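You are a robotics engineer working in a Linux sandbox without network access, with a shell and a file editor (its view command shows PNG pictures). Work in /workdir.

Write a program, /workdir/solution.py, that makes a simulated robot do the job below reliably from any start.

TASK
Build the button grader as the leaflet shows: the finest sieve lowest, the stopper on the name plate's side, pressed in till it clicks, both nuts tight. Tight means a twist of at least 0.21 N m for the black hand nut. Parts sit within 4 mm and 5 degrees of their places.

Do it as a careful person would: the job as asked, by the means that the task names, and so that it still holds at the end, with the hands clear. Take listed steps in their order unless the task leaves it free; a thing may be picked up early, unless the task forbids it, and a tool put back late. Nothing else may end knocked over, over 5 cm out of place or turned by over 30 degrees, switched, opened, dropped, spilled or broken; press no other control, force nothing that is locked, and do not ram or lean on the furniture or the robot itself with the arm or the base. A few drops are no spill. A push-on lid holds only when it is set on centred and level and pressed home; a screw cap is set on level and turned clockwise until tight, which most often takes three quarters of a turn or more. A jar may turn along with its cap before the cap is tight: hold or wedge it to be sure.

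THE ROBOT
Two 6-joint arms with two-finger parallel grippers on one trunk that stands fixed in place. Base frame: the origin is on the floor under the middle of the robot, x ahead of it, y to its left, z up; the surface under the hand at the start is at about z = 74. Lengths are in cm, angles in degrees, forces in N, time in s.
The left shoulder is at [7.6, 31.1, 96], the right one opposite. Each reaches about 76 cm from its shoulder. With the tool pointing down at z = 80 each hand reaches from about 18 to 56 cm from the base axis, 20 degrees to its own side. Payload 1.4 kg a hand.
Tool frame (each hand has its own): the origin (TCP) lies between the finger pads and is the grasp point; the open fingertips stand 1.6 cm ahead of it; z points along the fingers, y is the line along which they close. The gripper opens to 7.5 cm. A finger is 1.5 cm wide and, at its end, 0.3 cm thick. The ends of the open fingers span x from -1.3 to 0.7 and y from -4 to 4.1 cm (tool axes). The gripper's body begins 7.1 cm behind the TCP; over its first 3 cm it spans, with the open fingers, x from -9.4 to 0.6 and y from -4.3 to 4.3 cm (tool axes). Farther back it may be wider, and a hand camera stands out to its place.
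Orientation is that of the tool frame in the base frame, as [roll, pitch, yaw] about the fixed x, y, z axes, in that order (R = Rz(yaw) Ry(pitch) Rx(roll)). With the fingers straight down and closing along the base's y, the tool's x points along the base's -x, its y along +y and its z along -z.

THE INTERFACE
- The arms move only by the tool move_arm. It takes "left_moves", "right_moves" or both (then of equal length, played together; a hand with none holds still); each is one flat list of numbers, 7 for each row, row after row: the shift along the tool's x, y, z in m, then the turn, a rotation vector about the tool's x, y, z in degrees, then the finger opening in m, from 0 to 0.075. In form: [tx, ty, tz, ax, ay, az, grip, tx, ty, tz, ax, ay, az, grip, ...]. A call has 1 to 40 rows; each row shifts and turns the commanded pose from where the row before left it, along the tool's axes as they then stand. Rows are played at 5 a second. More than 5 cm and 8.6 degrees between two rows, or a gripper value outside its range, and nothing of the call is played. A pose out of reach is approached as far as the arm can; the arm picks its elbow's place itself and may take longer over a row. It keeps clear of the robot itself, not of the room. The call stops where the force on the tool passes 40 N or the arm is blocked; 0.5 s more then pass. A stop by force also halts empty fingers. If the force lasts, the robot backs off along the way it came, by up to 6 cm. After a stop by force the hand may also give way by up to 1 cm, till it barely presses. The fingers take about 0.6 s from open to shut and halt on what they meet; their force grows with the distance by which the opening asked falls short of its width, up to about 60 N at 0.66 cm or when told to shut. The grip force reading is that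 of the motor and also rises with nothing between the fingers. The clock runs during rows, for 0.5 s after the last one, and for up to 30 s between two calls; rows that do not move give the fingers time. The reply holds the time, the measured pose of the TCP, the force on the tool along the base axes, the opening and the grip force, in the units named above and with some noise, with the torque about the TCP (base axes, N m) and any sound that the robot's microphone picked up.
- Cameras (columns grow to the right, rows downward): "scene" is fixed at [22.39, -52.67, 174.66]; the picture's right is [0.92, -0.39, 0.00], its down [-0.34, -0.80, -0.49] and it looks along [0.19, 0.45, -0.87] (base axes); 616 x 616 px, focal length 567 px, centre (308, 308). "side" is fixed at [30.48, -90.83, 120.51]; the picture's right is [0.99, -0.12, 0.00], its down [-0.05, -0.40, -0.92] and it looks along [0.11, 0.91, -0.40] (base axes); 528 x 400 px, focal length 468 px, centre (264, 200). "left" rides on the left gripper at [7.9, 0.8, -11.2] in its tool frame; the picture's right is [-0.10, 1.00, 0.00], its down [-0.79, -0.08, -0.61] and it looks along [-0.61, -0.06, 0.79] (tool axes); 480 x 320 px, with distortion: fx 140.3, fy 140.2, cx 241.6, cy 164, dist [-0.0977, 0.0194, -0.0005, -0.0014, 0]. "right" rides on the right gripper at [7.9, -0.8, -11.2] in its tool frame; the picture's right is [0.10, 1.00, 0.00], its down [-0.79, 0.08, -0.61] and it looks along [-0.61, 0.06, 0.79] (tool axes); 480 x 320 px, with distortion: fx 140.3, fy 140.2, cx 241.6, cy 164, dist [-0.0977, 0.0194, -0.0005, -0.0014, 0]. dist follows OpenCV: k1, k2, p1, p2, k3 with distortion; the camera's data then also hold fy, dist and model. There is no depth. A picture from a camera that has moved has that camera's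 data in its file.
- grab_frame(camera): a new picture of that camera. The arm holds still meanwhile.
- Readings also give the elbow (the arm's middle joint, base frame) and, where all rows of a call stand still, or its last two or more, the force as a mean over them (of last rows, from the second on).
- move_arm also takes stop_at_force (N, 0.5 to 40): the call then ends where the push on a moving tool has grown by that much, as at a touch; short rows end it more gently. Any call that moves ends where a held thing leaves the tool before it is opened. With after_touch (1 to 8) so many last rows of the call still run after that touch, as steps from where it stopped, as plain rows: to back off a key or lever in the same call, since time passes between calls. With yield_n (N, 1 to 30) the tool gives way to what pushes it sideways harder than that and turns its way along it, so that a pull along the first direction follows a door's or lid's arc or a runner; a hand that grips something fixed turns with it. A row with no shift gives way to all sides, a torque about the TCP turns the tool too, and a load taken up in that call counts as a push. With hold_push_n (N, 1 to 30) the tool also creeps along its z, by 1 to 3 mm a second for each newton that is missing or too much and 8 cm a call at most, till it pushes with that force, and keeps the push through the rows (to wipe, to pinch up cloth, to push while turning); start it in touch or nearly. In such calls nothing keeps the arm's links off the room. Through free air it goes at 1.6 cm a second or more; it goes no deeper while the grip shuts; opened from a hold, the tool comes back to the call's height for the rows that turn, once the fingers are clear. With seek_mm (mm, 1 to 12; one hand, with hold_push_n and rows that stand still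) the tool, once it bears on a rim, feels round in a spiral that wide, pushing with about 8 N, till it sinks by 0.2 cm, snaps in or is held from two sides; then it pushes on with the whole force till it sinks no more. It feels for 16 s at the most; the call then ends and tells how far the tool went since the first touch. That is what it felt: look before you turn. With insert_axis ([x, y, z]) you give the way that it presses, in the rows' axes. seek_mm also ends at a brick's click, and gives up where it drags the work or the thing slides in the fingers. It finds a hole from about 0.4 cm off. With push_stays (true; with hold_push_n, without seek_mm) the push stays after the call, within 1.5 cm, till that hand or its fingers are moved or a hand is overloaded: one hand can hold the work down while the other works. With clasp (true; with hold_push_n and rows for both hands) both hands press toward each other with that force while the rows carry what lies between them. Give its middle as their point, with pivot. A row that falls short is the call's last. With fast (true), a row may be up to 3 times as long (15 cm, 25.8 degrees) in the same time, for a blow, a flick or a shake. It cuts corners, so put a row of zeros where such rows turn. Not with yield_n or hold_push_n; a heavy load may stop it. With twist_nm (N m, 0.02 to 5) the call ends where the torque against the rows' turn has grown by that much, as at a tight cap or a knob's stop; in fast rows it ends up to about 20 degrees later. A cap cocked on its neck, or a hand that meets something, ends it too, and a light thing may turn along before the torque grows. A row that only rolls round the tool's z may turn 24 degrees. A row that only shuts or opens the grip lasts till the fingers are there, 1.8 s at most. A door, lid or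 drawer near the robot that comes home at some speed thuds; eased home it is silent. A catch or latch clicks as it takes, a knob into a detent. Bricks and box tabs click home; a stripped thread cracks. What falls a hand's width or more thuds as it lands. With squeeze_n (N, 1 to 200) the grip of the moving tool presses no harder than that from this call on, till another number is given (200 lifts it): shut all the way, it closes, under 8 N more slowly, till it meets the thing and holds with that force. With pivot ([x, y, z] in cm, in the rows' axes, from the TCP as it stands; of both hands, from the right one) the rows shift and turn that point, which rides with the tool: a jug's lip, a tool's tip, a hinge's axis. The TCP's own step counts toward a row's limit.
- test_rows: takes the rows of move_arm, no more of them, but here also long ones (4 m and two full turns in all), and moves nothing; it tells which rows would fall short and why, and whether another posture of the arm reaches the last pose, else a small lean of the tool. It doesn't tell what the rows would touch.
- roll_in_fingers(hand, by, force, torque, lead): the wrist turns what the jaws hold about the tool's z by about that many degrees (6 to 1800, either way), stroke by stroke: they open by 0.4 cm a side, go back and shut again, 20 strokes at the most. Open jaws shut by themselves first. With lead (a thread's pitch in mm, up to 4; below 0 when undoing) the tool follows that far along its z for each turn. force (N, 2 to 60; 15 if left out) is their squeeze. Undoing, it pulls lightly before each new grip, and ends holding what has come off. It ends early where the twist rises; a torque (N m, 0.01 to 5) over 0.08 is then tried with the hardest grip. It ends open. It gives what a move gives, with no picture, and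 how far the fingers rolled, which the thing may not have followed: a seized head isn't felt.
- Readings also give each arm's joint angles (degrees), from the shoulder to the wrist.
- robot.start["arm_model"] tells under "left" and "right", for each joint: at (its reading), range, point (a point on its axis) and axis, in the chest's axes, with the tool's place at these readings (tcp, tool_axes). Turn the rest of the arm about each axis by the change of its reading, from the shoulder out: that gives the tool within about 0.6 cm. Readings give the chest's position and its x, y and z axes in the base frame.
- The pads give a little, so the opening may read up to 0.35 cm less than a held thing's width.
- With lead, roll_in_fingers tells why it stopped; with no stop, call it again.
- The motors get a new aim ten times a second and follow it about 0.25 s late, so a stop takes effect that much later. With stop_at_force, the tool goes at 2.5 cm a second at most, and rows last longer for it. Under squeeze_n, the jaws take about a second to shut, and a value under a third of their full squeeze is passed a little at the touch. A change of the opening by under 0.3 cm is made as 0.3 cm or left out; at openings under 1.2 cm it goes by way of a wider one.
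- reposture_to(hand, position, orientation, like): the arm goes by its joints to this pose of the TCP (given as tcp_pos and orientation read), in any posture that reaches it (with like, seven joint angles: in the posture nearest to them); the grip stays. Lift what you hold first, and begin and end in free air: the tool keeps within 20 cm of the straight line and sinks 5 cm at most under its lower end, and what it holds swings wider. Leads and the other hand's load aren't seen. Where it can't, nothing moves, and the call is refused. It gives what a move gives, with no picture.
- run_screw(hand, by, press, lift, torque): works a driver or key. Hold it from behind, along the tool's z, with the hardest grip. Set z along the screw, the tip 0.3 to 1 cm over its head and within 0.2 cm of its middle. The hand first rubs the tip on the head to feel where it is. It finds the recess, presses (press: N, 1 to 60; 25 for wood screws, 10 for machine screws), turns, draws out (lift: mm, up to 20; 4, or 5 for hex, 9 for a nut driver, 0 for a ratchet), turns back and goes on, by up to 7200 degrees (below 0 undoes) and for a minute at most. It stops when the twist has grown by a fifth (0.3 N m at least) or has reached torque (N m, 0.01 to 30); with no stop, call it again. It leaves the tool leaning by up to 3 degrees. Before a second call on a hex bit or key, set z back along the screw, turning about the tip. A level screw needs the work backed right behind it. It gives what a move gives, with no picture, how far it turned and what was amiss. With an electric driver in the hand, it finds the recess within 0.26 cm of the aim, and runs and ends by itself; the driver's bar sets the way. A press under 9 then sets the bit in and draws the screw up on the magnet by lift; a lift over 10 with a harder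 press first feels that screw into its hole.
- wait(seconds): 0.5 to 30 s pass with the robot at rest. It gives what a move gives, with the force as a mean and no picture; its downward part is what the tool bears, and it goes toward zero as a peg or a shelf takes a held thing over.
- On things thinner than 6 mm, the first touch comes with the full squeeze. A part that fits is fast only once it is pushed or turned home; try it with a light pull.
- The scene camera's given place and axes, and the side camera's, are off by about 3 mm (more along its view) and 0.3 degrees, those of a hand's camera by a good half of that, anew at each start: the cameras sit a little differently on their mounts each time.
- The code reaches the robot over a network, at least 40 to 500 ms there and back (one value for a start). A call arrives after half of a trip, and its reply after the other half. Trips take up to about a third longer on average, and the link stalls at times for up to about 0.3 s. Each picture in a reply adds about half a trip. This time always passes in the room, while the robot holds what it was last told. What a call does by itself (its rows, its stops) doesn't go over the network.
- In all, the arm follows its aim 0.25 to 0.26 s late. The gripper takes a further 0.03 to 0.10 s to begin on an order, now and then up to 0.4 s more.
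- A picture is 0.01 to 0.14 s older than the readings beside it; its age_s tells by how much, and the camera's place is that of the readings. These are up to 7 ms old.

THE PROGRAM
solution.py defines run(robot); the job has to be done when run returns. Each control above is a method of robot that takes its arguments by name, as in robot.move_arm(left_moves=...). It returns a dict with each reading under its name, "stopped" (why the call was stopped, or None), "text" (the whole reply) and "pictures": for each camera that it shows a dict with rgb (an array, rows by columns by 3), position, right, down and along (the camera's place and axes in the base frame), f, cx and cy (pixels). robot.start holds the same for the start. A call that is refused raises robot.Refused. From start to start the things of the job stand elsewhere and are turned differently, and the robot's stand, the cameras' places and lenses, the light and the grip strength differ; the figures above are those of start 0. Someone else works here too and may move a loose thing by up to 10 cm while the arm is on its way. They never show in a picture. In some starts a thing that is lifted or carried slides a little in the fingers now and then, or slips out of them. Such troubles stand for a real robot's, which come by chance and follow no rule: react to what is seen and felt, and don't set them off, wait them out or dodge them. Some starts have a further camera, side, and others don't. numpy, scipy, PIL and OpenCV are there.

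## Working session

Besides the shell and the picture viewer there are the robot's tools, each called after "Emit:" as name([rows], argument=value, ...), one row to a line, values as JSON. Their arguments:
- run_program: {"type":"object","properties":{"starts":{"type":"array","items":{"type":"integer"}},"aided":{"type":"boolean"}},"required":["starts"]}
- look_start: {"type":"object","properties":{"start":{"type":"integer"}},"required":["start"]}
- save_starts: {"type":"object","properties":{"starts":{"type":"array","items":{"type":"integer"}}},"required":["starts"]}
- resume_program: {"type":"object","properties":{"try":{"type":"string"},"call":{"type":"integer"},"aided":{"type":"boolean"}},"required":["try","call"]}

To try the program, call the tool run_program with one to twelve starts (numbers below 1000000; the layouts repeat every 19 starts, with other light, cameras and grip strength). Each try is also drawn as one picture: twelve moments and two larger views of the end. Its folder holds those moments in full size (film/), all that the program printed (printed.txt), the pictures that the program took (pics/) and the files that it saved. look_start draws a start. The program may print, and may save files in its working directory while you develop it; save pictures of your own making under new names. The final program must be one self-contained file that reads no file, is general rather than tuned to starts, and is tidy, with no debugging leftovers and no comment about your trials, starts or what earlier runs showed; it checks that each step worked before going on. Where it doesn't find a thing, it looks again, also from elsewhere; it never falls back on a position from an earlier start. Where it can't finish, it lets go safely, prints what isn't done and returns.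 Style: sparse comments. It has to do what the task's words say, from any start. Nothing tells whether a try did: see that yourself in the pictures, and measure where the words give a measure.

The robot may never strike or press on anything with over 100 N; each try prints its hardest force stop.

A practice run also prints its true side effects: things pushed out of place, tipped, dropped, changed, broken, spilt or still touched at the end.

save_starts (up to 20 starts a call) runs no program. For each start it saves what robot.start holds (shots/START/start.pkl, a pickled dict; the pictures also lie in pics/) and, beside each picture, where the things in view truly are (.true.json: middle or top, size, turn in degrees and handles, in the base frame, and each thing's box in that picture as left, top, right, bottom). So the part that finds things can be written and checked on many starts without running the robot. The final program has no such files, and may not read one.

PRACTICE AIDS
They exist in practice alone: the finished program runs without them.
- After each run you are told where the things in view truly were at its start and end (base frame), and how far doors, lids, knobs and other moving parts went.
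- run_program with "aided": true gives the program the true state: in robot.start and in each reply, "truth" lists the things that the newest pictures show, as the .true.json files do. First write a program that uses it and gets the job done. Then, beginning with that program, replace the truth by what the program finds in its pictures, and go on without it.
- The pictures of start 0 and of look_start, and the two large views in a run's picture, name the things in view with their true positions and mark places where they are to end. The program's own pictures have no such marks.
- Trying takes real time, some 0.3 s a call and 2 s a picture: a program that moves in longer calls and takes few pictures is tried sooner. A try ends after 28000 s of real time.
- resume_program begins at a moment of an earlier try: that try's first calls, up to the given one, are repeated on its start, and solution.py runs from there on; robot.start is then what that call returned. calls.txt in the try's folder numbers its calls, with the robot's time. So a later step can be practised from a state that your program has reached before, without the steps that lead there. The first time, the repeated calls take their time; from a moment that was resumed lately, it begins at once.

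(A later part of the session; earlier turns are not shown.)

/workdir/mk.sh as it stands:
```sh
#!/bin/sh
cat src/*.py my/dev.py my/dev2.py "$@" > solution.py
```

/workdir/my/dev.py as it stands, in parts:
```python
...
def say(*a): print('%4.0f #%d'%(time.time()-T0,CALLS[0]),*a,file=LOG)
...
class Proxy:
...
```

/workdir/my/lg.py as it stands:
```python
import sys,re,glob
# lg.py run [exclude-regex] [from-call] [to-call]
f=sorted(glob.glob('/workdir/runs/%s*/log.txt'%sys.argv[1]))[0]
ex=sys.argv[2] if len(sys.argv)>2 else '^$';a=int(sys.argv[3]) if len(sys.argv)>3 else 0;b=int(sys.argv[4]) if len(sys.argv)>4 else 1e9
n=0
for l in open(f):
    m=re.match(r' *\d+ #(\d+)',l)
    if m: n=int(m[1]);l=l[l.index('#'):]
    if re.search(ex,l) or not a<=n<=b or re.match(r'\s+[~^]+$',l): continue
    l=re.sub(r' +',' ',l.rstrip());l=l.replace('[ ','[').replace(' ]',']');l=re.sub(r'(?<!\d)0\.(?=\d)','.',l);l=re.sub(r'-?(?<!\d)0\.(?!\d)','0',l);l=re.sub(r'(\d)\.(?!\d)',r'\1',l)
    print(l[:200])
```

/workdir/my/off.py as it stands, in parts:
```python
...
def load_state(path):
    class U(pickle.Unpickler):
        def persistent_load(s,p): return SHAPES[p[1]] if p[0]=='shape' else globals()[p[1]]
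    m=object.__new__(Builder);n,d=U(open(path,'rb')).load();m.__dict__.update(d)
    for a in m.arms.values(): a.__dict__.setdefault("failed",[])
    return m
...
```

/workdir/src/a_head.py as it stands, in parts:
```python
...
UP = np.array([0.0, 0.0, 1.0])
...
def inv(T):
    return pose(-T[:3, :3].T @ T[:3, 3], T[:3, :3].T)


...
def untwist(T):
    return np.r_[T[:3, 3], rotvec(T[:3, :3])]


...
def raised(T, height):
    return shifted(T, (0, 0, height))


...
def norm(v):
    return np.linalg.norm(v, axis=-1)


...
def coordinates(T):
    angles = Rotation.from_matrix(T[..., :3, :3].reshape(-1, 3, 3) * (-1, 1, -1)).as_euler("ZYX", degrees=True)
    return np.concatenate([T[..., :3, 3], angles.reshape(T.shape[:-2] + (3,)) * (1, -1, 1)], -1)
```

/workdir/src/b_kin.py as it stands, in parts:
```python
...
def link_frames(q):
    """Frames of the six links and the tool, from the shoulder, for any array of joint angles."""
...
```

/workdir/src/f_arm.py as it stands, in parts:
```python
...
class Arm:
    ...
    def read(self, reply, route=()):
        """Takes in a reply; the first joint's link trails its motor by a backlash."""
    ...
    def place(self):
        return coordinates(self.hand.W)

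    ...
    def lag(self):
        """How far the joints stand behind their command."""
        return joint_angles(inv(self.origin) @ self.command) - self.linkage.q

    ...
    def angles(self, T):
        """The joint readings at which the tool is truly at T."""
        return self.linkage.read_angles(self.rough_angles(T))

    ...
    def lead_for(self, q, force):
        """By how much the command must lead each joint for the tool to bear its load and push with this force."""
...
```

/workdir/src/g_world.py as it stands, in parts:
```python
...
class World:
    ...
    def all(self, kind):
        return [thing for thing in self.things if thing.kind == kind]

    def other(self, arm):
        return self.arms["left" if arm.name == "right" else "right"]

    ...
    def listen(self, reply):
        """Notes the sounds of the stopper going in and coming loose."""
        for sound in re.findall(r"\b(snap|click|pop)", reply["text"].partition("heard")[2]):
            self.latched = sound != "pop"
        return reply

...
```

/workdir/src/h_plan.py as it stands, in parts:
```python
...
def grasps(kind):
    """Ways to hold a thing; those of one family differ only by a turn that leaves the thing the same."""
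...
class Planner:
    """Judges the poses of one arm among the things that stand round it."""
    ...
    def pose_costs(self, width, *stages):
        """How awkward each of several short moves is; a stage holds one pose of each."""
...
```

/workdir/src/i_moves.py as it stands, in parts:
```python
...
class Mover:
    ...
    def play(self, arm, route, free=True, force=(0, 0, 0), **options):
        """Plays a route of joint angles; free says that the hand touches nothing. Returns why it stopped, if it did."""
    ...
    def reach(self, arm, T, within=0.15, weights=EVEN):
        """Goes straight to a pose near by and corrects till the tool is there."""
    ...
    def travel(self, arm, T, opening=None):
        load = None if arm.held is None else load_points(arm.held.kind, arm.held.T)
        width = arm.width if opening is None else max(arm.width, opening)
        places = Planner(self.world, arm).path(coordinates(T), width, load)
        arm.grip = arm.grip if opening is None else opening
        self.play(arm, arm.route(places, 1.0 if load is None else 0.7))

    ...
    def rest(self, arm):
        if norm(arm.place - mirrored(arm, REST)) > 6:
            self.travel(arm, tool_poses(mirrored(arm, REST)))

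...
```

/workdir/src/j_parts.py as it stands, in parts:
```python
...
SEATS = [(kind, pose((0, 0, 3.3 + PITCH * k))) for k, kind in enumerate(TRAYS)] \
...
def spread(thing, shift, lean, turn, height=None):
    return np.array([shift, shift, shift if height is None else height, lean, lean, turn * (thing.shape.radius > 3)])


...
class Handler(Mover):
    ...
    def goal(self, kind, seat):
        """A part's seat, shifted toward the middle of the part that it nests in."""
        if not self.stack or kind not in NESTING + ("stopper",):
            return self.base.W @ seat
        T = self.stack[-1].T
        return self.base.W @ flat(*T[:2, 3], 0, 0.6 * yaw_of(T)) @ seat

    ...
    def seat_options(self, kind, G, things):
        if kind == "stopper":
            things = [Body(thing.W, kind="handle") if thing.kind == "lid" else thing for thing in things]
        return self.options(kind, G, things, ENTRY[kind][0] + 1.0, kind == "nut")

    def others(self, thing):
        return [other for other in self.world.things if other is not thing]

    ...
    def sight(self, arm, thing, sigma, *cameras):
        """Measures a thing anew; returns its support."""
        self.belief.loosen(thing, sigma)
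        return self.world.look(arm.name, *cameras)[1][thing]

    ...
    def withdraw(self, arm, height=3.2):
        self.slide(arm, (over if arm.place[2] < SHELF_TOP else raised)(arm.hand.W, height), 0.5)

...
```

```bash
cd /workdir; python3 my/lg.py 036_start10 | cut -c1-200; tail -15 runs/036_start10/calls.txt; ls runs/036_start10 runs/036_start10/pics; python3 my/lg.py 034_start10 | grep -A14 "^#5[34]. sight stopper" | tail -12 | cut -c1-150
```

```text
#937 STATE step13_1
#937 == end
#939 sight stopper [45 42] rel [.08 -2.78 19.11 2.47 0 -.12] TRUE [.02 -2.61 18.99] -115.0 0
#942 reach 3 err [-.01 .02 .07] lead [.21 .38 -.68 .59 -1.26 1.16] [.34 .66 .4 .5 .26 .24]
#949 STOPPED stopped in row 3 (right hand): the arm was blocked (hand on something outside); the commanded pose is now the measured one
#949 TEXT stops so far: 1
#949 TEXT stopped in row 3 (right hand): the arm was blocked (hand on something outside); the commanded pose is now the measured one
#949 TROUBLE a move was stopped: stopped in row 3 (right hand): the arm was blocked (hand on something outside); the commanded pose is now the measured one
#949 Traceback (most recent call last):
 File "solution.py", line 2240, in run
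 m.world.latched=False;m.step()
 File "solution.py", line 2188, in g
 r=f(s,*a,**k)
 File "solution.py", line 2076, in step
 self.true_up()
 File "solution.py", line 2188, in g
 r=f(s,*a,**k)
 File "solution.py", line 2007, in true_up
 self.press_with_tips(stopper, seat)
 File "solution.py", line 1904, in press_with_tips
 self.press(arm, stopper, raised(T, 1.15))
 File "solution.py", line 1874, in press
 self.play(arm, [q] * 2, False, -push * UP)
 File "solution.py", line 1268, in play
 raise Trouble(f"a move was stopped: {stopped}")
<run_path>.Trouble: a move was stopped: stopped in row 3 (right hand): the arm was blocked (hand on something outside); the commanded pose is now the measured one
935 2397.8 s move_arm
936 2398.3 s grab_frame
937 2405.0 s move_arm
938 2411.9 s move_arm
939 2412.4 s grab_frame
940 2414.6 s move_arm
941 2416.0 s move_arm
942 2417.4 s move_arm
943 2419.0 s move_arm
944 2420.6 s move_arm
945 2422.2 s move_arm
946 2423.8 s move_arm
947 2425.4 s move_arm
948 2427.1 s move_arm
949 2429.2 s move_arm
runs/036_start10:
calls.txt
film
film.png
log.txt
o0939_right.jpg
pics
printed.txt
solution.py
step13_1.pkl

runs/036_start10/pics:
1006_right.json
1006_right.png
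#553 STATE cen7
#553 stack true [41.4 -5.7 -58] [-.1 .1] [-.1 .1] [-.1 .2] [-.1 .2] [0 .1] [15.5 -15.4] [.1 .1] est [0 0] [-.1 .1] [-.1 .2] [0 .2] [0 .2] [.1 .2] [.1 
#553 stack true [41.4 -5.7 -58] [-.1 .1] [-.1 .1] [-.1 .2] [-.1 .2] [0 .1] [15.5 -15.4] [.1 .1] est [0 0] [-.1 .1] [-.1 .2] [0 .2] [0 .2] [.1 .2] [.1 
#553 let_go
#557 sight stopper [66 62] rel [.15 -2.87 18.93 .99 -.32 .07] TRUE [.09 -2.88 18.89] -113.0 0
#557 STATE step8
#557 == bar
#557 pick bar [40.9 19.5 -165.7] left 1.5 (25, -2)
#560 sight bar [134 115] rel [-21.31 12.79 .01 .05 .13 72.19] TRUE [-21.24 12.8 -.01] -108.0 0
#561 reach 1 err [-.14 -.06 -.11] lead [-.12 -.35 -.27 .06 .35 .15] [.26 .82 .8 .63 .36 .4]
#562 sight bar [132 105] rel [-21.31 12.77 .02 .07 .11 72.14] TRUE [-21.24 12.8 -.01] -108.0 0
#565 reach 3 err [.03 .01 .15] lead [-.12 -.17 -.35 -.28 .14 .18] [.26 .67 .79 .34 .39 .4]
```

View /workdir/runs/036_start10/film.png

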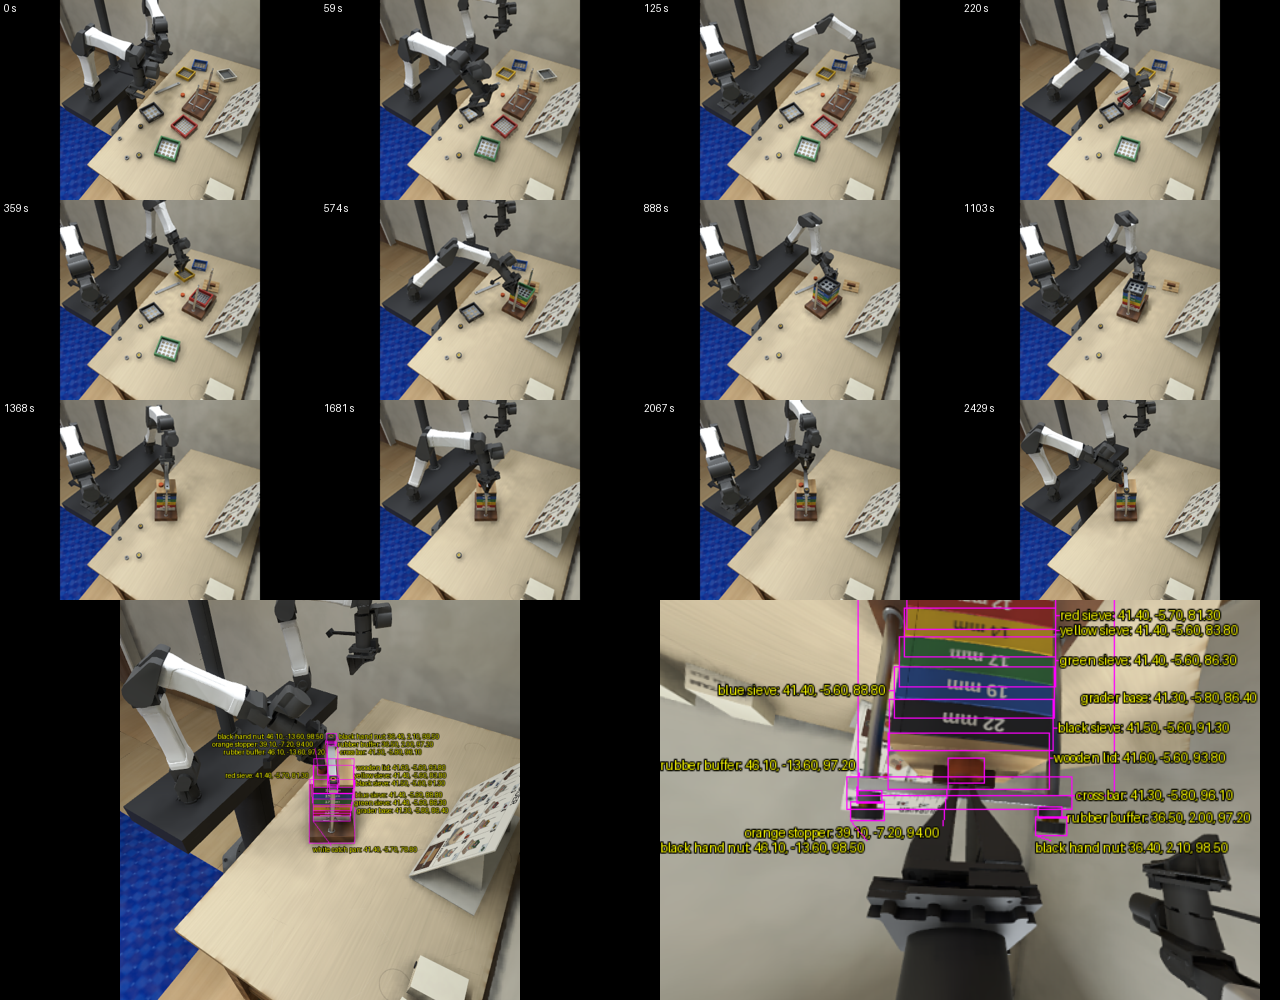

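```bash
cd /workdir; export OMP_NUM_THREADS=1 OPENBLAS_NUM_THREADS=1; cat > my/t5.py <<'E'
exec(open('/workdir/my/off.py').read())
import re
def dev(a,q,F):
    l=a.lead_for(q,-F*UP);d=untwist(inv(link_frames(q)[-1])@link_frames(q+l)[-1]);return 'F %d: %.1f cm %.1f deg'%(F,norm(d[:3]),norm(d[3:])),l
m=load_state('/workdir/runs/034_start10/step13_1.pkl');st=m.world.all('stopper')[0];G=m.goal('stopper',dict(SEATS)['stopper'])
P=m.seat_options('stopper',G,m.others(st))
for (a,f),(c,g) in sorted(P.items(),key=lambda x:x[1][0])[:12]:
    q=a.angles(raised(G@g.T,1.15));print(a.name,f,'%.1f'%c,coordinates(G@g.T)[3:].round(),*dev(a,q,21))
for f in sorted(glob.glob('/workdir/runs/03[24]_*/in7.pkl')):
    m=load_state(f);a=[a for a in m.arms.values() if a.held][0];L=open(f[:-7]+'log.txt').read()
    n0=int(re.findall(r'#(\d+) STATE in7',L)[-1]);s=re.findall(r'#(\d+) TEXT heard: snap',L)
    F=3*(int(s[0])-n0-2) if s else 0
    print(f[14:-8],a.place[3:].round(),*dev(a,a.linkage.q,F))
E
python3 my/t5.py
```

```text
right 50 10.5 [32. 50.  0.] F 21: 14.5 cm 29.9 deg [ 0.    5.64  5.94 18.33  0.46 -0.09]
right 45 10.6 [32. 45.  0.] F 21: 13.3 cm 27.6 deg [ 0.    5.64  5.73 16.26  0.42 -0.08]
right 55 11.1 [32. 55.  0.] F 21: 15.7 cm 32.0 deg [ 0.    5.63  6.12 20.26  0.48 -0.11]
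left -30 16.7 [-158.  -30.    0.] F 21: 10.5 cm 19.0 deg [  0.     6.94   4.     1.89 -14.03  -0.03]
left -25 17.1 [-158.  -25.    0.] F 21: 10.1 cm 18.1 deg [  0.     6.98   3.99   2.06 -12.62  -0.02]
032_start1 [-93.  24.   0.] F 27: 8.9 cm 17.2 deg [ 0.    7.91  5.29  3.65  3.27 -0.21]
032_start12 [-10.  38.   0.] F 21: 12.5 cm 24.3 deg [ 0.    7.68  5.09 10.83 -4.7   0.6 ]
032_start13 [-14.  28.  -2.] F 21: 7.9 cm 14.4 deg [0.   6.78 4.08 3.08 3.97 0.15]
032_start14 [19. 18. -0.] F 24: 7.0 cm 13.3 deg [ 0.    6.61  4.57  2.12 -0.06  0.  ]
032_start15 [-3. 24. -0.] F 24: 10.5 cm 20.1 deg [ 0.    8.17  5.08  6.78 -1.46  0.  ]
032_start2 [ 96. -25.   1.] F 27: 11.5 cm 24.8 deg [ 0.    6.98  5.6   6.59 15.88  0.36]
032_start3 [-25.  24.   0.] F 21: 8.3 cm 17.9 deg [ 0.    5.56  4.71  7.63 -0.84 -0.04]
032_start5 [-17.  20.   0.] F 24: 8.9 cm 17.5 deg [ 0.    7.36  4.94  5.17 -1.35 -0.01]
032_start7 [ 0. 23.  1.] F 27: 11.6 cm 23.8 deg [ 0.    8.62  5.96  8.98 -3.7  -0.39]
032_start8 [-16.  26.   1.] F 78: 21.9 cm 55.6 deg [ 0.   17.02 16.63 21.49 -8.4  -1.6 ]
032_start9 [-20.  19.   1.] F 24: 8.5 cm 17.7 deg [ 0.    6.76  5.04  5.87 -0.89  0.  ]
034_start0 [-0. 23.  1.] F 24: 9.5 cm 19.3 deg [ 0.    7.36  5.14  6.68 -2.2   0.06]
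034_start1 [115.  34.   2.] F 21: 7.8 cm 14.8 deg [ 0.    6.36  4.13  2.99 -6.32 -0.18]
034_start10 [31. 28.  0.] F 24: 9.8 cm 21.1 deg [ 0.    6.37  5.45  9.31  0.24 -0.05]
034_start11 [-22.  18.   0.] F 27: 8.3 cm 16.4 deg [ 0.    7.45  5.3   3.62 -0.61 -0.12]
034_start14 [-15.  23.  -1.] F 24: 6.6 cm 13.5 deg [0.   5.89 4.66 2.83 2.36 0.33]
034_start15 [ 9. 17. -1.] F 24: 7.1 cm 15.1 deg [0.   5.93 4.84 4.26 1.76 0.23]
034_start16 [-18.  24.  -1.] F 24: 9.8 cm 19.0 deg [ 0.    7.98  4.93  5.75  2.46 -0.52]
034_start4 [10. 23. -2.] F 24: 9.5 cm 18.9 deg [0.   7.5  5.08 6.22 2.02 0.13]
034_start7 [-13.  25.   0.] F 21: 9.2 cm 19.2 deg [ 0.    6.23  4.77  8.04 -2.75 -0.24]
```

```bash
cd /workdir; python3 my/lg.py 032_start8 | grep -B3 -A22 "STATE in7" | cut -c1-150 | tail -22; cat > my/r5.py <<'E'
def run(robot):
    m=load_state(Builder,Proxy(robot),'/workdir/runs/034_start10/step13_1.pkl');m.world.latched=False
    st=m.world.all('stopper')[0];G=m.goal('stopper',dict(SEATS)['stopper'])
    def dev(a,q,F):
        l=a.lead_for(q,-F*UP);d=untwist(inv(link_frames(q)[-1])@link_frames(q+l)[-1]);return norm(d[:3]),norm(d[3:])
    opts=[]
    for a in m.arms.values():
        gs=grasps('stopper');T=raised(G,1.15)@np.array([g.T for g in gs])
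        c=Planner(m.world,a,None,False).pose_costs(0.3,raised(T,0.3),raised(T,3))
        opts+=[(c[k],*dev(a,a.angles(T[k]),27),a,T[k]) for k in np.flatnonzero(np.isfinite(c))]
    opts.sort(key=lambda o:o[0]+max(o[1]-10,0)**2/4)
    for o in opts[:8]: say(np.array(o[:3]),o[3].name,coordinates(o[4])[3:].round())
    good=[o for o in opts if o[0]<9]
    chosen=[opts[0],max(good,key=lambda o:o[1]/o[2]+.03*o[1]),max(good,key=lambda o:o[2])]
    for o in chosen:
        a,T=o[3:];say('TRY',np.array(o[:3]),a.name,coordinates(T)[3:].round())
        try:
            m.rest(m.world.other(a));m.travel(a,raised(T,2.5),0.3);m.sight(a,st,spread(st,.05,.5,0));m.reach(a,raised(T,.6));q=a.angles(T)
            for push in range(3,37,3):
                m.play(a,[q]*2,False,-push*UP)
                d=untwist(inv(a.origin@link_frames(a.linkage.q)[-1])@a.command);say(push,'%.1f cm %.1f deg'%(norm(d[:3]),norm(d[3:])),'lag',a.lag.round(1),'slip',(a.hand.W-T)[:3,3])
            m.play(a,[q]*14,False)
        except Trouble: pass
        m.withdraw(a)
E
./mk.sh my/r5.py
```

```text
#274 sight stopper [32 23] rel [.01 -2.9 18.98 .45 -.28 -.01] TRUE [.05 -2.91 18.99] 79.0 0 hand [0 -.06 .17 .49 -.53 .2]
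#289 sight stopper [35 24] rel [-.01 -2.73 19.08 1.01 -.32 -.1] TRUE [0 -2.72 19.09] 78.0 0 hand [-.01 -.06 .17 .98 -.55 .2]
#289 let_go
#293 sight stopper [41 38] rel [-.01 -2.77 19.05 1.21 -.4 -.1] TRUE [0 -2.72 18.99] 78.0 0
#294 reach 1 err [.04 .07 .02] lead [.06 .2 -.32 .15 -.17 .13] [.28 .53 .85 .64 .35 .32]
#300 TEXT heard: snap
#304 sight stopper [72 63] rel [.01 -2.72 18.92 1.39 -.29 -.1] TRUE [0 -2.72 18.89] 78.0 0
#304 STATE step8
#304 == bar
#304 detour bar 5.4
#304 pick bar [52 19.8 98.3] left 2.2 (25, -2)
#306 sight bar [138 118] rel [-11.85 11.58 -.02 -.2 .37 -154.3] TRUE [-11.79 11.56 -.01] -154.0 0
#307 reach 1 err [-.18 .04 -.13] lead [.06 .3 -.54 .64 -.13 .31] [.28 .54 .73 .52 .35 .33]
#308 sight bar [137 111] rel [-11.85 11.58 -.01 -.2 .37 -154.32] TRUE [-11.79 11.56 -.01] -154.0 0
#314 reach 6 err [.06 .03 .12] lead [.06 .42 -.06 .39 -.16 .2] [.28 .55 .47 .49 .35 .36]
#316 width 2.14
#317 sight bar [103 76] rel [-11.85 11.61 0 -.24 .35 -154.26] TRUE [-11.79 11.56 -.01] -154.0 0
#319 sight bar [102 74] rel [-11.79 11.18 3.26 -.14 -1.58 -154.17] TRUE [-11.68 11.17 3.19] -154.0 1 hand [.01 -.04 -.1 -.31 .06 -.04]
#319 set_down [37.6 -15.8 80.6]
#323 sight bar [238 164] rel [26.32 8.88 3.36 -.18 .45 -171.73] TRUE [26.28 8.77 3.3] -172.0 0 hand [.02 -.02 -.07 -.37 -.04 -.13]
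#325 reach 2 err [-.05 .07 -.09] lead [.06 -.09 -.02 .02 -.37 .2] [.28 .67 .48 .49 .36 .36]
#326 let_go
```

Emit:
resume_program(try="034_start10", call=937, aided=true)

```text
start 10: the program crashed; ended at 2405 s after 0 calls; force stops 0; side effects: none; picture: runs/037_start10/film.png
truly, at the start (base frame, cm): grader base middle [59.9, 7.9, 86.4], turned -95.0 degrees; white catch pan middle [66.6, 46.5, 75.5], turned 137.0 degrees; red sieve middle [58.9, -13.9, 75.5], turned 165.0 degrees; yellow sieve middle [38.6, 31.5, 75.5], turned 84.0 degrees; green sieve middle [57.5, -31.5, 75.5], turned -78.0 degrees; blue sieve middle [43.7, 47.8, 75.5], turned -77.0 degrees; black sieve middle [36.6, -15.0, 75.5], turned -114.0 degrees; wooden lid middle [60.4, 28.9, 75.5], turned 12.0 degrees; cross bar middle [34.0, 10.7, 74.6], turned -118.0 degrees; rubber buffer middle [41.6, -46.7, 74.5], turned 77.0 degrees; rubber buffer middle [30.9, -39.7, 74.5], turned -143.0 degrees; orange stopper middle [46.7, 9.5, 75.1], turned -133.0 degrees; black hand nut middle [46.4, -42.4, 74.8], turned -90.0 degrees; black hand nut middle [36.5, -27.0, 74.8], turned -95.0 degrees
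truly, at the end (base frame, cm): grader base middle [41.3, -5.8, 86.4], turned -58.0 degrees; white catch pan middle [41.4, -5.7, 78.8], turned 32.0 degrees; red sieve middle [41.4, -5.7, 81.3], turned -148.0 degrees; yellow sieve middle [41.4, -5.6, 83.8], turned 122.0 degrees; green sieve middle [41.4, -5.6, 86.3], turned -58.0 degrees; blue sieve middle [41.4, -5.6, 88.8], turned -58.0 degrees; black sieve middle [41.5, -5.6, 91.3], turned 32.0 degrees; wooden lid middle [41.6, -5.6, 93.8], turned -58.0 degrees; cross bar middle [41.3, -5.8, 96.1], turned 122.0 degrees; rubber buffer middle [46.1, -13.6, 97.2], turned 70.0 degrees; rubber buffer middle [36.5, 2.0, 97.2], turned 8.0 degrees; orange stopper middle [39.1, -7.2, 94.0], turned -173.0 degrees; black hand nut middle [36.4, 2.1, 98.5], turned -18.0 degrees; black hand nut middle [46.1, -13.6, 98.5], turned -60.0 degrees
Traceback (most recent call last):
  File "solution.py", line 2250, in run
    chosen=[opts[0],max(good,key=lambda o:o[1]/o[2]+.03*o[1]),max(good,key=lambda o:o[2])]
            ~~~~^^^
IndexError: list index out of range
```

```bash
cd /workdir; sed -i 's/Planner(m.world,a,None,False)/Planner(m.world,a,m.others(st),False)/' my/r5.py; ./mk.sh my/r5.py
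```

```text
(no output)
```

Emit:
resume_program(try="034_start10", call=937, aided=true)

```text
start 10: the program ran to its end; ended at 2478 s after 38 calls; force stops 0; side effects: none; picture: runs/038_start10/film.png
truly, at the start (base frame, cm): grader base middle [59.9, 7.9, 86.4], turned -95.0 degrees; white catch pan middle [66.6, 46.5, 75.5], turned 137.0 degrees; red sieve middle [58.9, -13.9, 75.5], turned 165.0 degrees; yellow sieve middle [38.6, 31.5, 75.5], turned 84.0 degrees; green sieve middle [57.5, -31.5, 75.5], turned -78.0 degrees; blue sieve middle [43.7, 47.8, 75.5], turned -77.0 degrees; black sieve middle [36.6, -15.0, 75.5], turned -114.0 degrees; wooden lid middle [60.4, 28.9, 75.5], turned 12.0 degrees; cross bar middle [34.0, 10.7, 74.6], turned -118.0 degrees; rubber buffer middle [41.6, -46.7, 74.5], turned 77.0 degrees; rubber buffer middle [30.9, -39.7, 74.5], turned -143.0 degrees; orange stopper middle [46.7, 9.5, 75.1], turned -133.0 degrees; black hand nut middle [46.4, -42.4, 74.8], turned -90.0 degrees; black hand nut middle [36.5, -27.0, 74.8], turned -95.0 degrees
truly, at the end (base frame, cm): grader base middle [41.3, -5.8, 86.4], turned -58.0 degrees; white catch pan middle [41.4, -5.7, 78.8], turned 32.0 degrees; red sieve middle [41.4, -5.7, 81.3], turned -148.0 degrees; yellow sieve middle [41.4, -5.6, 83.8], turned 122.0 degrees; green sieve middle [41.4, -5.6, 86.3], turned -58.0 degrees; blue sieve middle [41.4, -5.6, 88.8], turned -58.0 degrees; black sieve middle [41.5, -5.7, 91.3], turned 32.0 degrees; wooden lid middle [41.6, -5.7, 93.8], turned -58.0 degrees; cross bar middle [41.3, -5.8, 96.1], turned 122.0 degrees; rubber buffer middle [46.1, -13.6, 97.2], turned 70.0 degrees; rubber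 buffer middle [36.5, 2.0, 97.2], turned 8.0 degrees; orange stopper middle [39.1, -7.3, 93.9], turned -173.0 degrees; black hand nut middle [36.4, 2.1, 98.5], turned -18.0 degrees; black hand nut middle [46.1, -13.6, 98.5], turned -60.0 degrees
```

```bash
cd /workdir; python3 my/lg.py 038_start10 | cut -c1-170
```

```text
#937 [2.23 12.01 24.07] left [-58 25 0]
#937 [2.22 12.08 24.28] left [-48 25 0]
#937 [3.59 10.55 21.85] right [102 55 0]
#937 [3.89 10.11 20.91] right [102 50 0]
#937 [3.31 11.82 23.55] left [-68 25 0]
#937 [4.2 9.65 19.88] right [102 45 0]
#937 [4.3 10.63 22] right [-78 -25 0]
#937 [4.16 11.1 23.05] right [-78 -30 0]
#937 TRY [2.23 12.01 24.07] left [-58 25 0]
#939 sight stopper [44 37] rel [.05 -2.63 19.03 2.01 -.07 -.12] TRUE [.02 -2.61 18.99] -115.0 0
#943 reach 4 err [.07 -.05 .05] lead [-.21 -.39 .13 .18 -.35 .64] [.35 .61 .25 .43 .4 .29]
#944 3 1.8 cm 2.8 deg lag [-.6 1.4 1 .2 .1 .8] slip [-.14 .22 .04]
#945 6 2.8 cm 4.8 deg lag [-.2 2.3 1.4 1.1 -.5 .5] slip [-.15 .22 -.02]
#946 9 4.0 cm 7.1 deg lag [-.2 3 2 2.1 -.3 1] slip [-.16 .24 -.08]
#947 12 5.0 cm 9.4 deg lag [-.2 3.8 2.5 3.1 -.1 .9] slip [-.16 .26 -.16]
#948 15 6.0 cm 11.3 deg lag [-.2 4.5 2.9 4 .1 .7] slip [-.22 .35 -.25]
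#949 18 7.2 cm 13.9 deg lag [-.2 5.4 3.5 5 .1 .9] slip [-.21 .39 -.31]
#950 21 8.3 cm 16.1 deg lag [-.2 6.3 4.1 5.8 .3 .8] slip [-.27 .48 -.39]
#951 TEXT heard: snap
#951 24 9.3 cm 18.6 deg lag [-.2 7.1 4.5 7 .5 .8] slip [-.25 .48 -.5]
#952 27 10.3 cm 20.8 deg lag [-.2 8 4.9 7.9 .6 .9] slip [-.33 .6 -.73]
#953 30 11.1 cm 22.8 deg lag [-.2 8.5 5.4 9 .8 .9] slip [-.34 .62 -1.17]
#954 33 12.2 cm 25.3 deg lag [-.2 9.3 6.1 9.9 1 .7] slip [-.34 .65 -1.3]
#955 STOPPED stopped in row 3 (left hand): the arm was blocked (hand on something outside); the commanded pose is now the measured one
#955 TEXT stops so far: 1
#955 TEXT stopped in row 3 (left hand): the arm was blocked (hand on something outside); the commanded pose is now the measured one
#955 TROUBLE a move was stopped: stopped in row 3 (left hand): the arm was blocked (hand on something outside); the commanded pose is now the measured one
#956 TEXT stops so far: 1
#956 TRY [1.27 21.79 43.28] left [-48 55 0]
#957 TEXT stops so far: 1
#958 sight stopper [47 35] rel [.06 -2.63 18.97 2.19 -.53 -.13] TRUE [.11 -2.66 18.89] -115.0 0
#959 TEXT stops so far: 1
#959 reach 1 err [-.02 .01 0] lead [0 -.94 -.12 -1.71 -.09 -.33] [.42 .6 .61 .54 .32 .38]
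#960 TEXT stops so far: 1
#960 3 1.7 cm 2.8 deg lag [-.1 .8 .8 1.2 0 -.4] slip [.02 .12 -.13]
#961 TEXT stops so far: 1
#961 6 3.6 cm 6.9 deg lag [0 1.5 .9 4.3 -.5 -.7] slip [-.03 .17 -.2]
#962 TEXT stops so far: 1
#962 9 5.3 cm 9.8 deg lag [0 1.7 2 6.1 -.6 -.3] slip [-.03 .22 -.26]
#963 TEXT stops so far: 1
#963 12 7.4 cm 14.0 deg lag [0 2.6 2.6 8.8 -.4 -.4] slip [-.12 .29 -.43]
#964 STOPPED stopped in row 3 (left hand): the arm was blocked (hand on something outside); the commanded pose is now the measured one
#964 TEXT stops so far: 2
#964 TEXT stopped in row 3 (left hand): the arm was blocked (hand on something outside); the commanded pose is now the measured one
#964 TROUBLE a move was stopped: stopped in row 3 (left hand): the arm was blocked (hand on something outside); the commanded pose is now the measured one
#965 TEXT stops so far: 2
#965 TRY [1.27 21.79 43.28] left [-48 55 0]
#966 TEXT stops so far: 2
#967 sight stopper [47 37] rel [.08 -2.63 18.95 2.09 -1.24 -.15] TRUE [.11 -2.66 18.89] -115.0 0
#968 TEXT stops so far: 2
#969 TEXT stops so far: 2
#969 reach 2 err [-.03 .03 0] lead [0 -.51 .18 -2.19 .1 -.08] [.42 .66 .59 .65 .26 .36]
#970 TEXT stops so far: 2
#970 3 2.1 cm 2.3 deg lag [-.1 1.4 1.5 -.6 .3 -.3] slip [-.16 .22 -.12]
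#971 TEXT stops so far: 2
#971 6 3.6 cm 6.1 deg lag [0 2.2 1.2 2.7 .2 -.4] slip [-.16 .14 -.23]
#972 TEXT stops so far: 2
#972 9 5.8 cm 10.3 deg lag [0 2.8 1.9 5.6 .4 -.6] slip [-.11 .24 -.28]
#973 TEXT stops so far: 2
#973 12 8.1 cm 14.8 deg lag [0 3.7 2.9 8.2 0 -.6] slip [-.18 .3 -.43]
#974 STOPPED stopped in row 3 (left hand): the arm was blocked (hand on something outside); the commanded pose is now the measured one
#974 TEXT stops so far: 3
#974 TEXT stopped in row 3 (left hand): the arm was blocked (hand on something outside); the commanded pose is now the measured one
#974 TROUBLE a move was stopped: stopped in row 3 (left hand): the arm was blocked (hand on something outside); the commanded pose is now the measured one
#975 TEXT stops so far: 3
```

```bash
cd /workdir; python3 - <<'E'
s=open('my/r5.py').read()
a=s.index("    for o in opts[:8]");b=s.index("    for o in chosen")
s=s[:a]+"""    good=[o for o in opts if o[0]<11];chosen=[good[0]]
    key=lambda o:np.r_[o[3].lead_for(o[3].angles(o[4]),-27*UP),20*o[3].side]
    for _ in range(7): chosen.append(max(good,key=lambda o:min(norm(key(o)-key(c)) for c in chosen)))
    chosen=chosen[1:]
"""+s[b:]
s=s.replace("m.play(a,[q]*2,False,-push*UP)","last=globals().get('LAST');m.play(a,[q]*2,False,-push*UP)")
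s=s.replace("say(push,'%.1f cm %.1f deg'%(norm(d[:3]),norm(d[3:])),'lag',a.lag.round(1),'slip',(a.hand.W-T)[:3,3])","msg=(push,'%.1f cm %.1f deg'%(norm(d[:3]),norm(d[3:])),'lag',a.lag.round(1),'slip',(a.hand.W-T)[:3,3],'F',LAST[0][a.name+'_contact_force'],'q',a.linkage.q.round());push%9 or say(*msg)")
s=s.replace("except Trouble: pass","except Trouble: say('LAST',*msg)").replace("last=globals().get('LAST');","")
s="LAST=[0];_l=World.listen\ndef listen(s,r): LAST[0]=r;return _l(s,r)\nWorld.listen=listen\n"+s
open('my/r5.py','w').write(s)
E
./mk.sh my/r5.py
```

```text
(no output)
```

Emit:
resume_program(try="034_start10", call=937, aided=true)

```text
start 10: the program ran to its end; ended at 2681 s after 103 calls; force stops 0; side effects: none; picture: runs/039_start10/film.png
truly, at the start (base frame, cm): grader base middle [59.9, 7.9, 86.4], turned -95.0 degrees; white catch pan middle [66.6, 46.5, 75.5], turned 137.0 degrees; red sieve middle [58.9, -13.9, 75.5], turned 165.0 degrees; yellow sieve middle [38.6, 31.5, 75.5], turned 84.0 degrees; green sieve middle [57.5, -31.5, 75.5], turned -78.0 degrees; blue sieve middle [43.7, 47.8, 75.5], turned -77.0 degrees; black sieve middle [36.6, -15.0, 75.5], turned -114.0 degrees; wooden lid middle [60.4, 28.9, 75.5], turned 12.0 degrees; cross bar middle [34.0, 10.7, 74.6], turned -118.0 degrees; rubber buffer middle [41.6, -46.7, 74.5], turned 77.0 degrees; rubber buffer middle [30.9, -39.7, 74.5], turned -143.0 degrees; orange stopper middle [46.7, 9.5, 75.1], turned -133.0 degrees; black hand nut middle [46.4, -42.4, 74.8], turned -90.0 degrees; black hand nut middle [36.5, -27.0, 74.8], turned -95.0 degrees
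truly, at the end (base frame, cm): grader base middle [41.3, -5.8, 86.4], turned -58.0 degrees; white catch pan middle [41.4, -5.7, 78.8], turned 32.0 degrees; red sieve middle [41.4, -5.7, 81.3], turned -148.0 degrees; yellow sieve middle [41.4, -5.6, 83.8], turned 122.0 degrees; green sieve middle [41.4, -5.6, 86.3], turned -58.0 degrees; blue sieve middle [41.5, -5.6, 88.8], turned -58.0 degrees; black sieve middle [41.6, -5.6, 91.3], turned 32.0 degrees; wooden lid middle [41.7, -5.6, 93.8], turned -58.0 degrees; cross bar middle [41.3, -5.8, 96.1], turned 122.0 degrees; rubber buffer middle [46.1, -13.6, 97.2], turned 70.0 degrees; rubber buffer middle [36.5, 2.0, 97.2], turned 8.0 degrees; orange stopper middle [39.1, -7.2, 93.9], turned -173.0 degrees; black hand nut middle [36.4, 2.1, 98.5], turned -18.0 degrees; black hand nut middle [46.1, -13.6, 98.5], turned -60.0 degrees
```

```bash
cd /workdir; python3 my/lg.py 039_start10 'stops so far|reach|sight|TEXT stopped|TROUBLE a move' | cut -c1-170
```

```text
#937 TRY [4.16 11.1 23.05] right [-78 -30 0]
#944 9 2.4 cm 5.4 deg lag [.2 1.1 1.3 -.7 -4.7 1.5] slip [-.02 -.17 -.34] F [-2.0, .0, 5.4] q [17 24 89 67 29 97]
#947 18 6.0 cm 12.7 deg lag [.2 3.3 3.1 -.1 -10.5 2] slip [.01 -.25 -.52] F [.2, .3, 15.0] q [17 24 89 67 28 97]
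#950 TEXT heard: snap
#950 27 9.2 cm 19.7 deg lag [.2 5.7 4 .9 -16.3 1.7] slip [-.01 -.35 -.81] F [-.9, .5, 21.1] q [17 24 89 66 28 97]
#953 36 12.1 cm 26.6 deg lag [.2 7.3 5.6 1.9 -21.8 1.6] slip [-.1 -.53 -1.44] F [1.8, 1.7, 29.9] q [17 25 89 66 27 97]
#955 TRY [4.74 10.87 21.99] right [142 -30 0]
#955 TROUBLE no clear way for the right hand
#955 LAST 36 12.1 cm 26.6 deg lag [.2 7.3 5.6 1.9 -21.8 1.6] slip [-.1 -.53 -1.44] F [1.8, 1.7, 29.9] q [17 25 89 66 27 97]
#956 TRY [3.5 19.83 41.16] right [32 55 0]
#963 9 6.2 cm 13.2 deg lag [.7 3.3 1 9 -1.1 1.8] slip [-.03 -.16 -.22] F [-1.4, -.6, 7.6] q [35 -7 130 3 -4 4]
#966 STOPPED stopped in row 3 (right hand): the arm was blocked (hand on something outside); the commanded pose is now the measured one
#966 LAST 15 9.7 cm 20.2 deg lag [.7 3.7 2.8 13.8 -.9 1.9] slip [-.14 -.33 -.46] F [1.8, 1.3, 11.9] q [35 -7 130 4 -4 4]
#967 TRY [8.81 14.25 27.59] left [-168 -30 0]
#976 9 4.4 cm 8.0 deg lag [-.4 2.4 2.2 1.7 -4.5 .6] slip [-.31 -.02 -.5] F [-.8, 4.0, 5.4] q [-61 39 65 68 26 108]
#979 18 7.6 cm 14.4 deg lag [-.3 3.5 4.5 2.4 -9.8 .6] slip [-.41 .03 -.67] F [.2, 1.2, 13.1] q [-61 39 64 69 25 108]
#982 27 12.4 cm 23.9 deg lag [-.2 6.5 6.9 4.9 -15.2 .6] slip [-.5 .22 -1.11] F [1.6, -1.9, 23.9] q [-61 39 65 68 25 108]
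#985 36 15.6 cm 31.2 deg lag [-.4 8.7 7.7 7.1 -20.6 .7] slip [-.62 .17 -1.75] F [-.4, 2.8, 27.0] q [-61 40 65 69 25 108]
#987 TRY [8.72 7.37 13.68] right [-18 15 0]
#997 9 1.8 cm 1.9 deg lag [-.3 2.1 1 -1.3 0 .3] slip [-.14 -.08 -.1] F [3.0, 1.6, 11.0] q [35 27 73 72 -13 54]
#1000 18 4.1 cm 7.1 deg lag [-.3 4.8 2.1 .3 .1 .2] slip [-.18 -.08 -.23] F [-3.0, -.8, 17.6] q [35 27 74 71 -12 54]
#1003 27 5.9 cm 10.5 deg lag [-.3 6.4 3.4 .6 .2 0] slip [-.34 -.13 -.88] F [-1.9, -2.0, 24.2] q [35 27 74 72 -12 54]
#1006 36 7.3 cm 13.5 deg lag [-.1 7.6 4.6 1.3 -.2 .4] slip [-.39 -.19 -.93] F [.7, .3, 30.5] q [35 27 75 71 -12 54]
#1008 TRY [1.27 21.79 43.28] left [-48 55 0]
#1018 9 7.0 cm 12.8 deg lag [.1 2.3 2.9 7.5 -1 .3] slip [-.13 .16 -.27] F [-.6, .0, 6.8] q [-47 13 109 4 -2 -1]
#1020 STOPPED stopped in row 3 (left hand): the arm was blocked (hand on something outside); the commanded pose is now the measured one
#1020 LAST 12 9.3 cm 17.3 deg lag [.1 3.1 3.7 10.5 -.7 .6] slip [-.2 .34 -.42] F [1.8, -1.8, 10.4] q [-47 13 109 4 -2 -2]
#1021 TRY [6.84 13.03 28.67] right [-8 45 0]
#1029 9 2.7 cm 5.2 deg lag [-.3 1.8 1.4 1.6 2.3 .1] slip [-.22 -.02 -.17] F [-1.8, -1.6, 8.5] q [45 8 106 37 -35 45]
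#1032 18 6.5 cm 13.6 deg lag [-.3 3.5 3.3 5.7 5.3 0] slip [-.39 -.14 -.36] F [-.1, -1.4, 15.1] q [45 8 106 37 -35 45]
#1035 27 9.8 cm 21.5 deg lag [-.2 4.8 5 10.2 8.4 .2] slip [-.53 -.31 -.92] F [.9, 1.9, 22.1] q [45 8 106 37 -34 45]
#1038 36 13.6 cm 30.9 deg lag [-.2 7.2 6.6 15 11.4 -.1] slip [-.67 -.34 -1.19] F [2.8, 1.0, 29.8] q [45 8 107 37 -34 45]
```

```bash
cd /workdir; export OMP_NUM_THREADS=1; cat > my/t6.py <<'E'
exec(open('/workdir/my/off.py').read())
D=[('ok',[17,25,89,66,27,97],[.2,7.3,5.6,1.9,-21.8,1.6],1),('ok',[-61,40,65,69,25,108],[-.4,8.7,7.7,7.1,-20.6,.7],1),('ok',[45,8,107,37,-34,45],[-.2,7.2,6.6,15,11.4,-.1],1),('ok',[35,27,75,71,-12,54],[-.1,7.6,4.6,1.3,-.2,.4],1),
('ok',[35,-7,130,4,-4,4],[.7,3.7,2.8,13.8,-.9,1.9],1),('BL',[35,-7,130,4,-4,4],[.7,3.7,2.8,13.8,-.9,1.9],1.2),('ok',[-47,13,109,4,-2,-2],[.1,3.1,3.7,10.5,-.7,.6],1),('BL',[-47,13,109,4,-2,-2],[.1,3.1,3.7,10.5,-.7,.6],1.25),('BL',[-47,13,109,4,-2,-2],[0,2.6,2.6,8.8,-.4,-.4],1.3),('ok',[-47,25,90,40,-8,10],[-.2,9.3,6.1,9.9,1,.7],1),('BL',[-47,25,90,40,-8,10],[-.2,9.3,6.1,9.9,1,.7],1.09)]
for n,q,l,k in D:
    q=np.array(q,float);A=link_frames(q)[-1];B=link_frames(q+k*np.array(l))[-1];print(n,(B-A)[:3,3].round(1),'tool',untwist(inv(A)@B).round(1),'cmd z',(B[2,3]+96).round(1))
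E
python3 my/t6.py
```

```text
ok [-2.8 -6.6 -9.8] tool [ -9.8  -3.4   6.2  11.3 -23.5   5.5] cmd z 85.4
ok [ -8.6   3.9 -12.4] tool [-12.3  -5.3   8.1  15.2 -26.4   7.1] cmd z 82.8
ok [-9.3 -5.  -8.6] tool [ 12.1  -6.2   0.6  10.1  25.9 -13.6] cmd z 86.9
ok [-2.5 -1.9 -6.6] tool [ 3.2 -2.5  6.  10.8  7.6 -2.3] cmd z 89.2
ok [-5.6 -3.6 -7.1] tool [ 9.7 -0.5 -1.   2.2 20.1 -0.2] cmd z 88.8
BL [-6.9 -4.4 -8.2] tool [11.4 -0.6 -1.6  2.7 24.1 -0.3] cmd z 87.7
ok [-4.   4.1 -7.3] tool [ 9.3  0.2 -0.3  0.1 17.3 -0.2] cmd z 88.8
BL [-5.1  5.3 -8.9] tool [11.5  0.3 -0.8  0.2 21.6 -0.3] cmd z 87.3
BL [-4.2  4.2 -7.5] tool [ 9.6  0.1 -0.4 -0.2 18.2 -1.2] cmd z 88.6
ok [-6.1  6.8 -8.9] tool [12.  -1.3  4.2  3.6 24.9 -2.4] cmd z 82.5
BL [-6.7  7.5 -9.5] tool [13.1 -1.4  4.3  3.9 27.1 -2.6] cmd z 81.9
```

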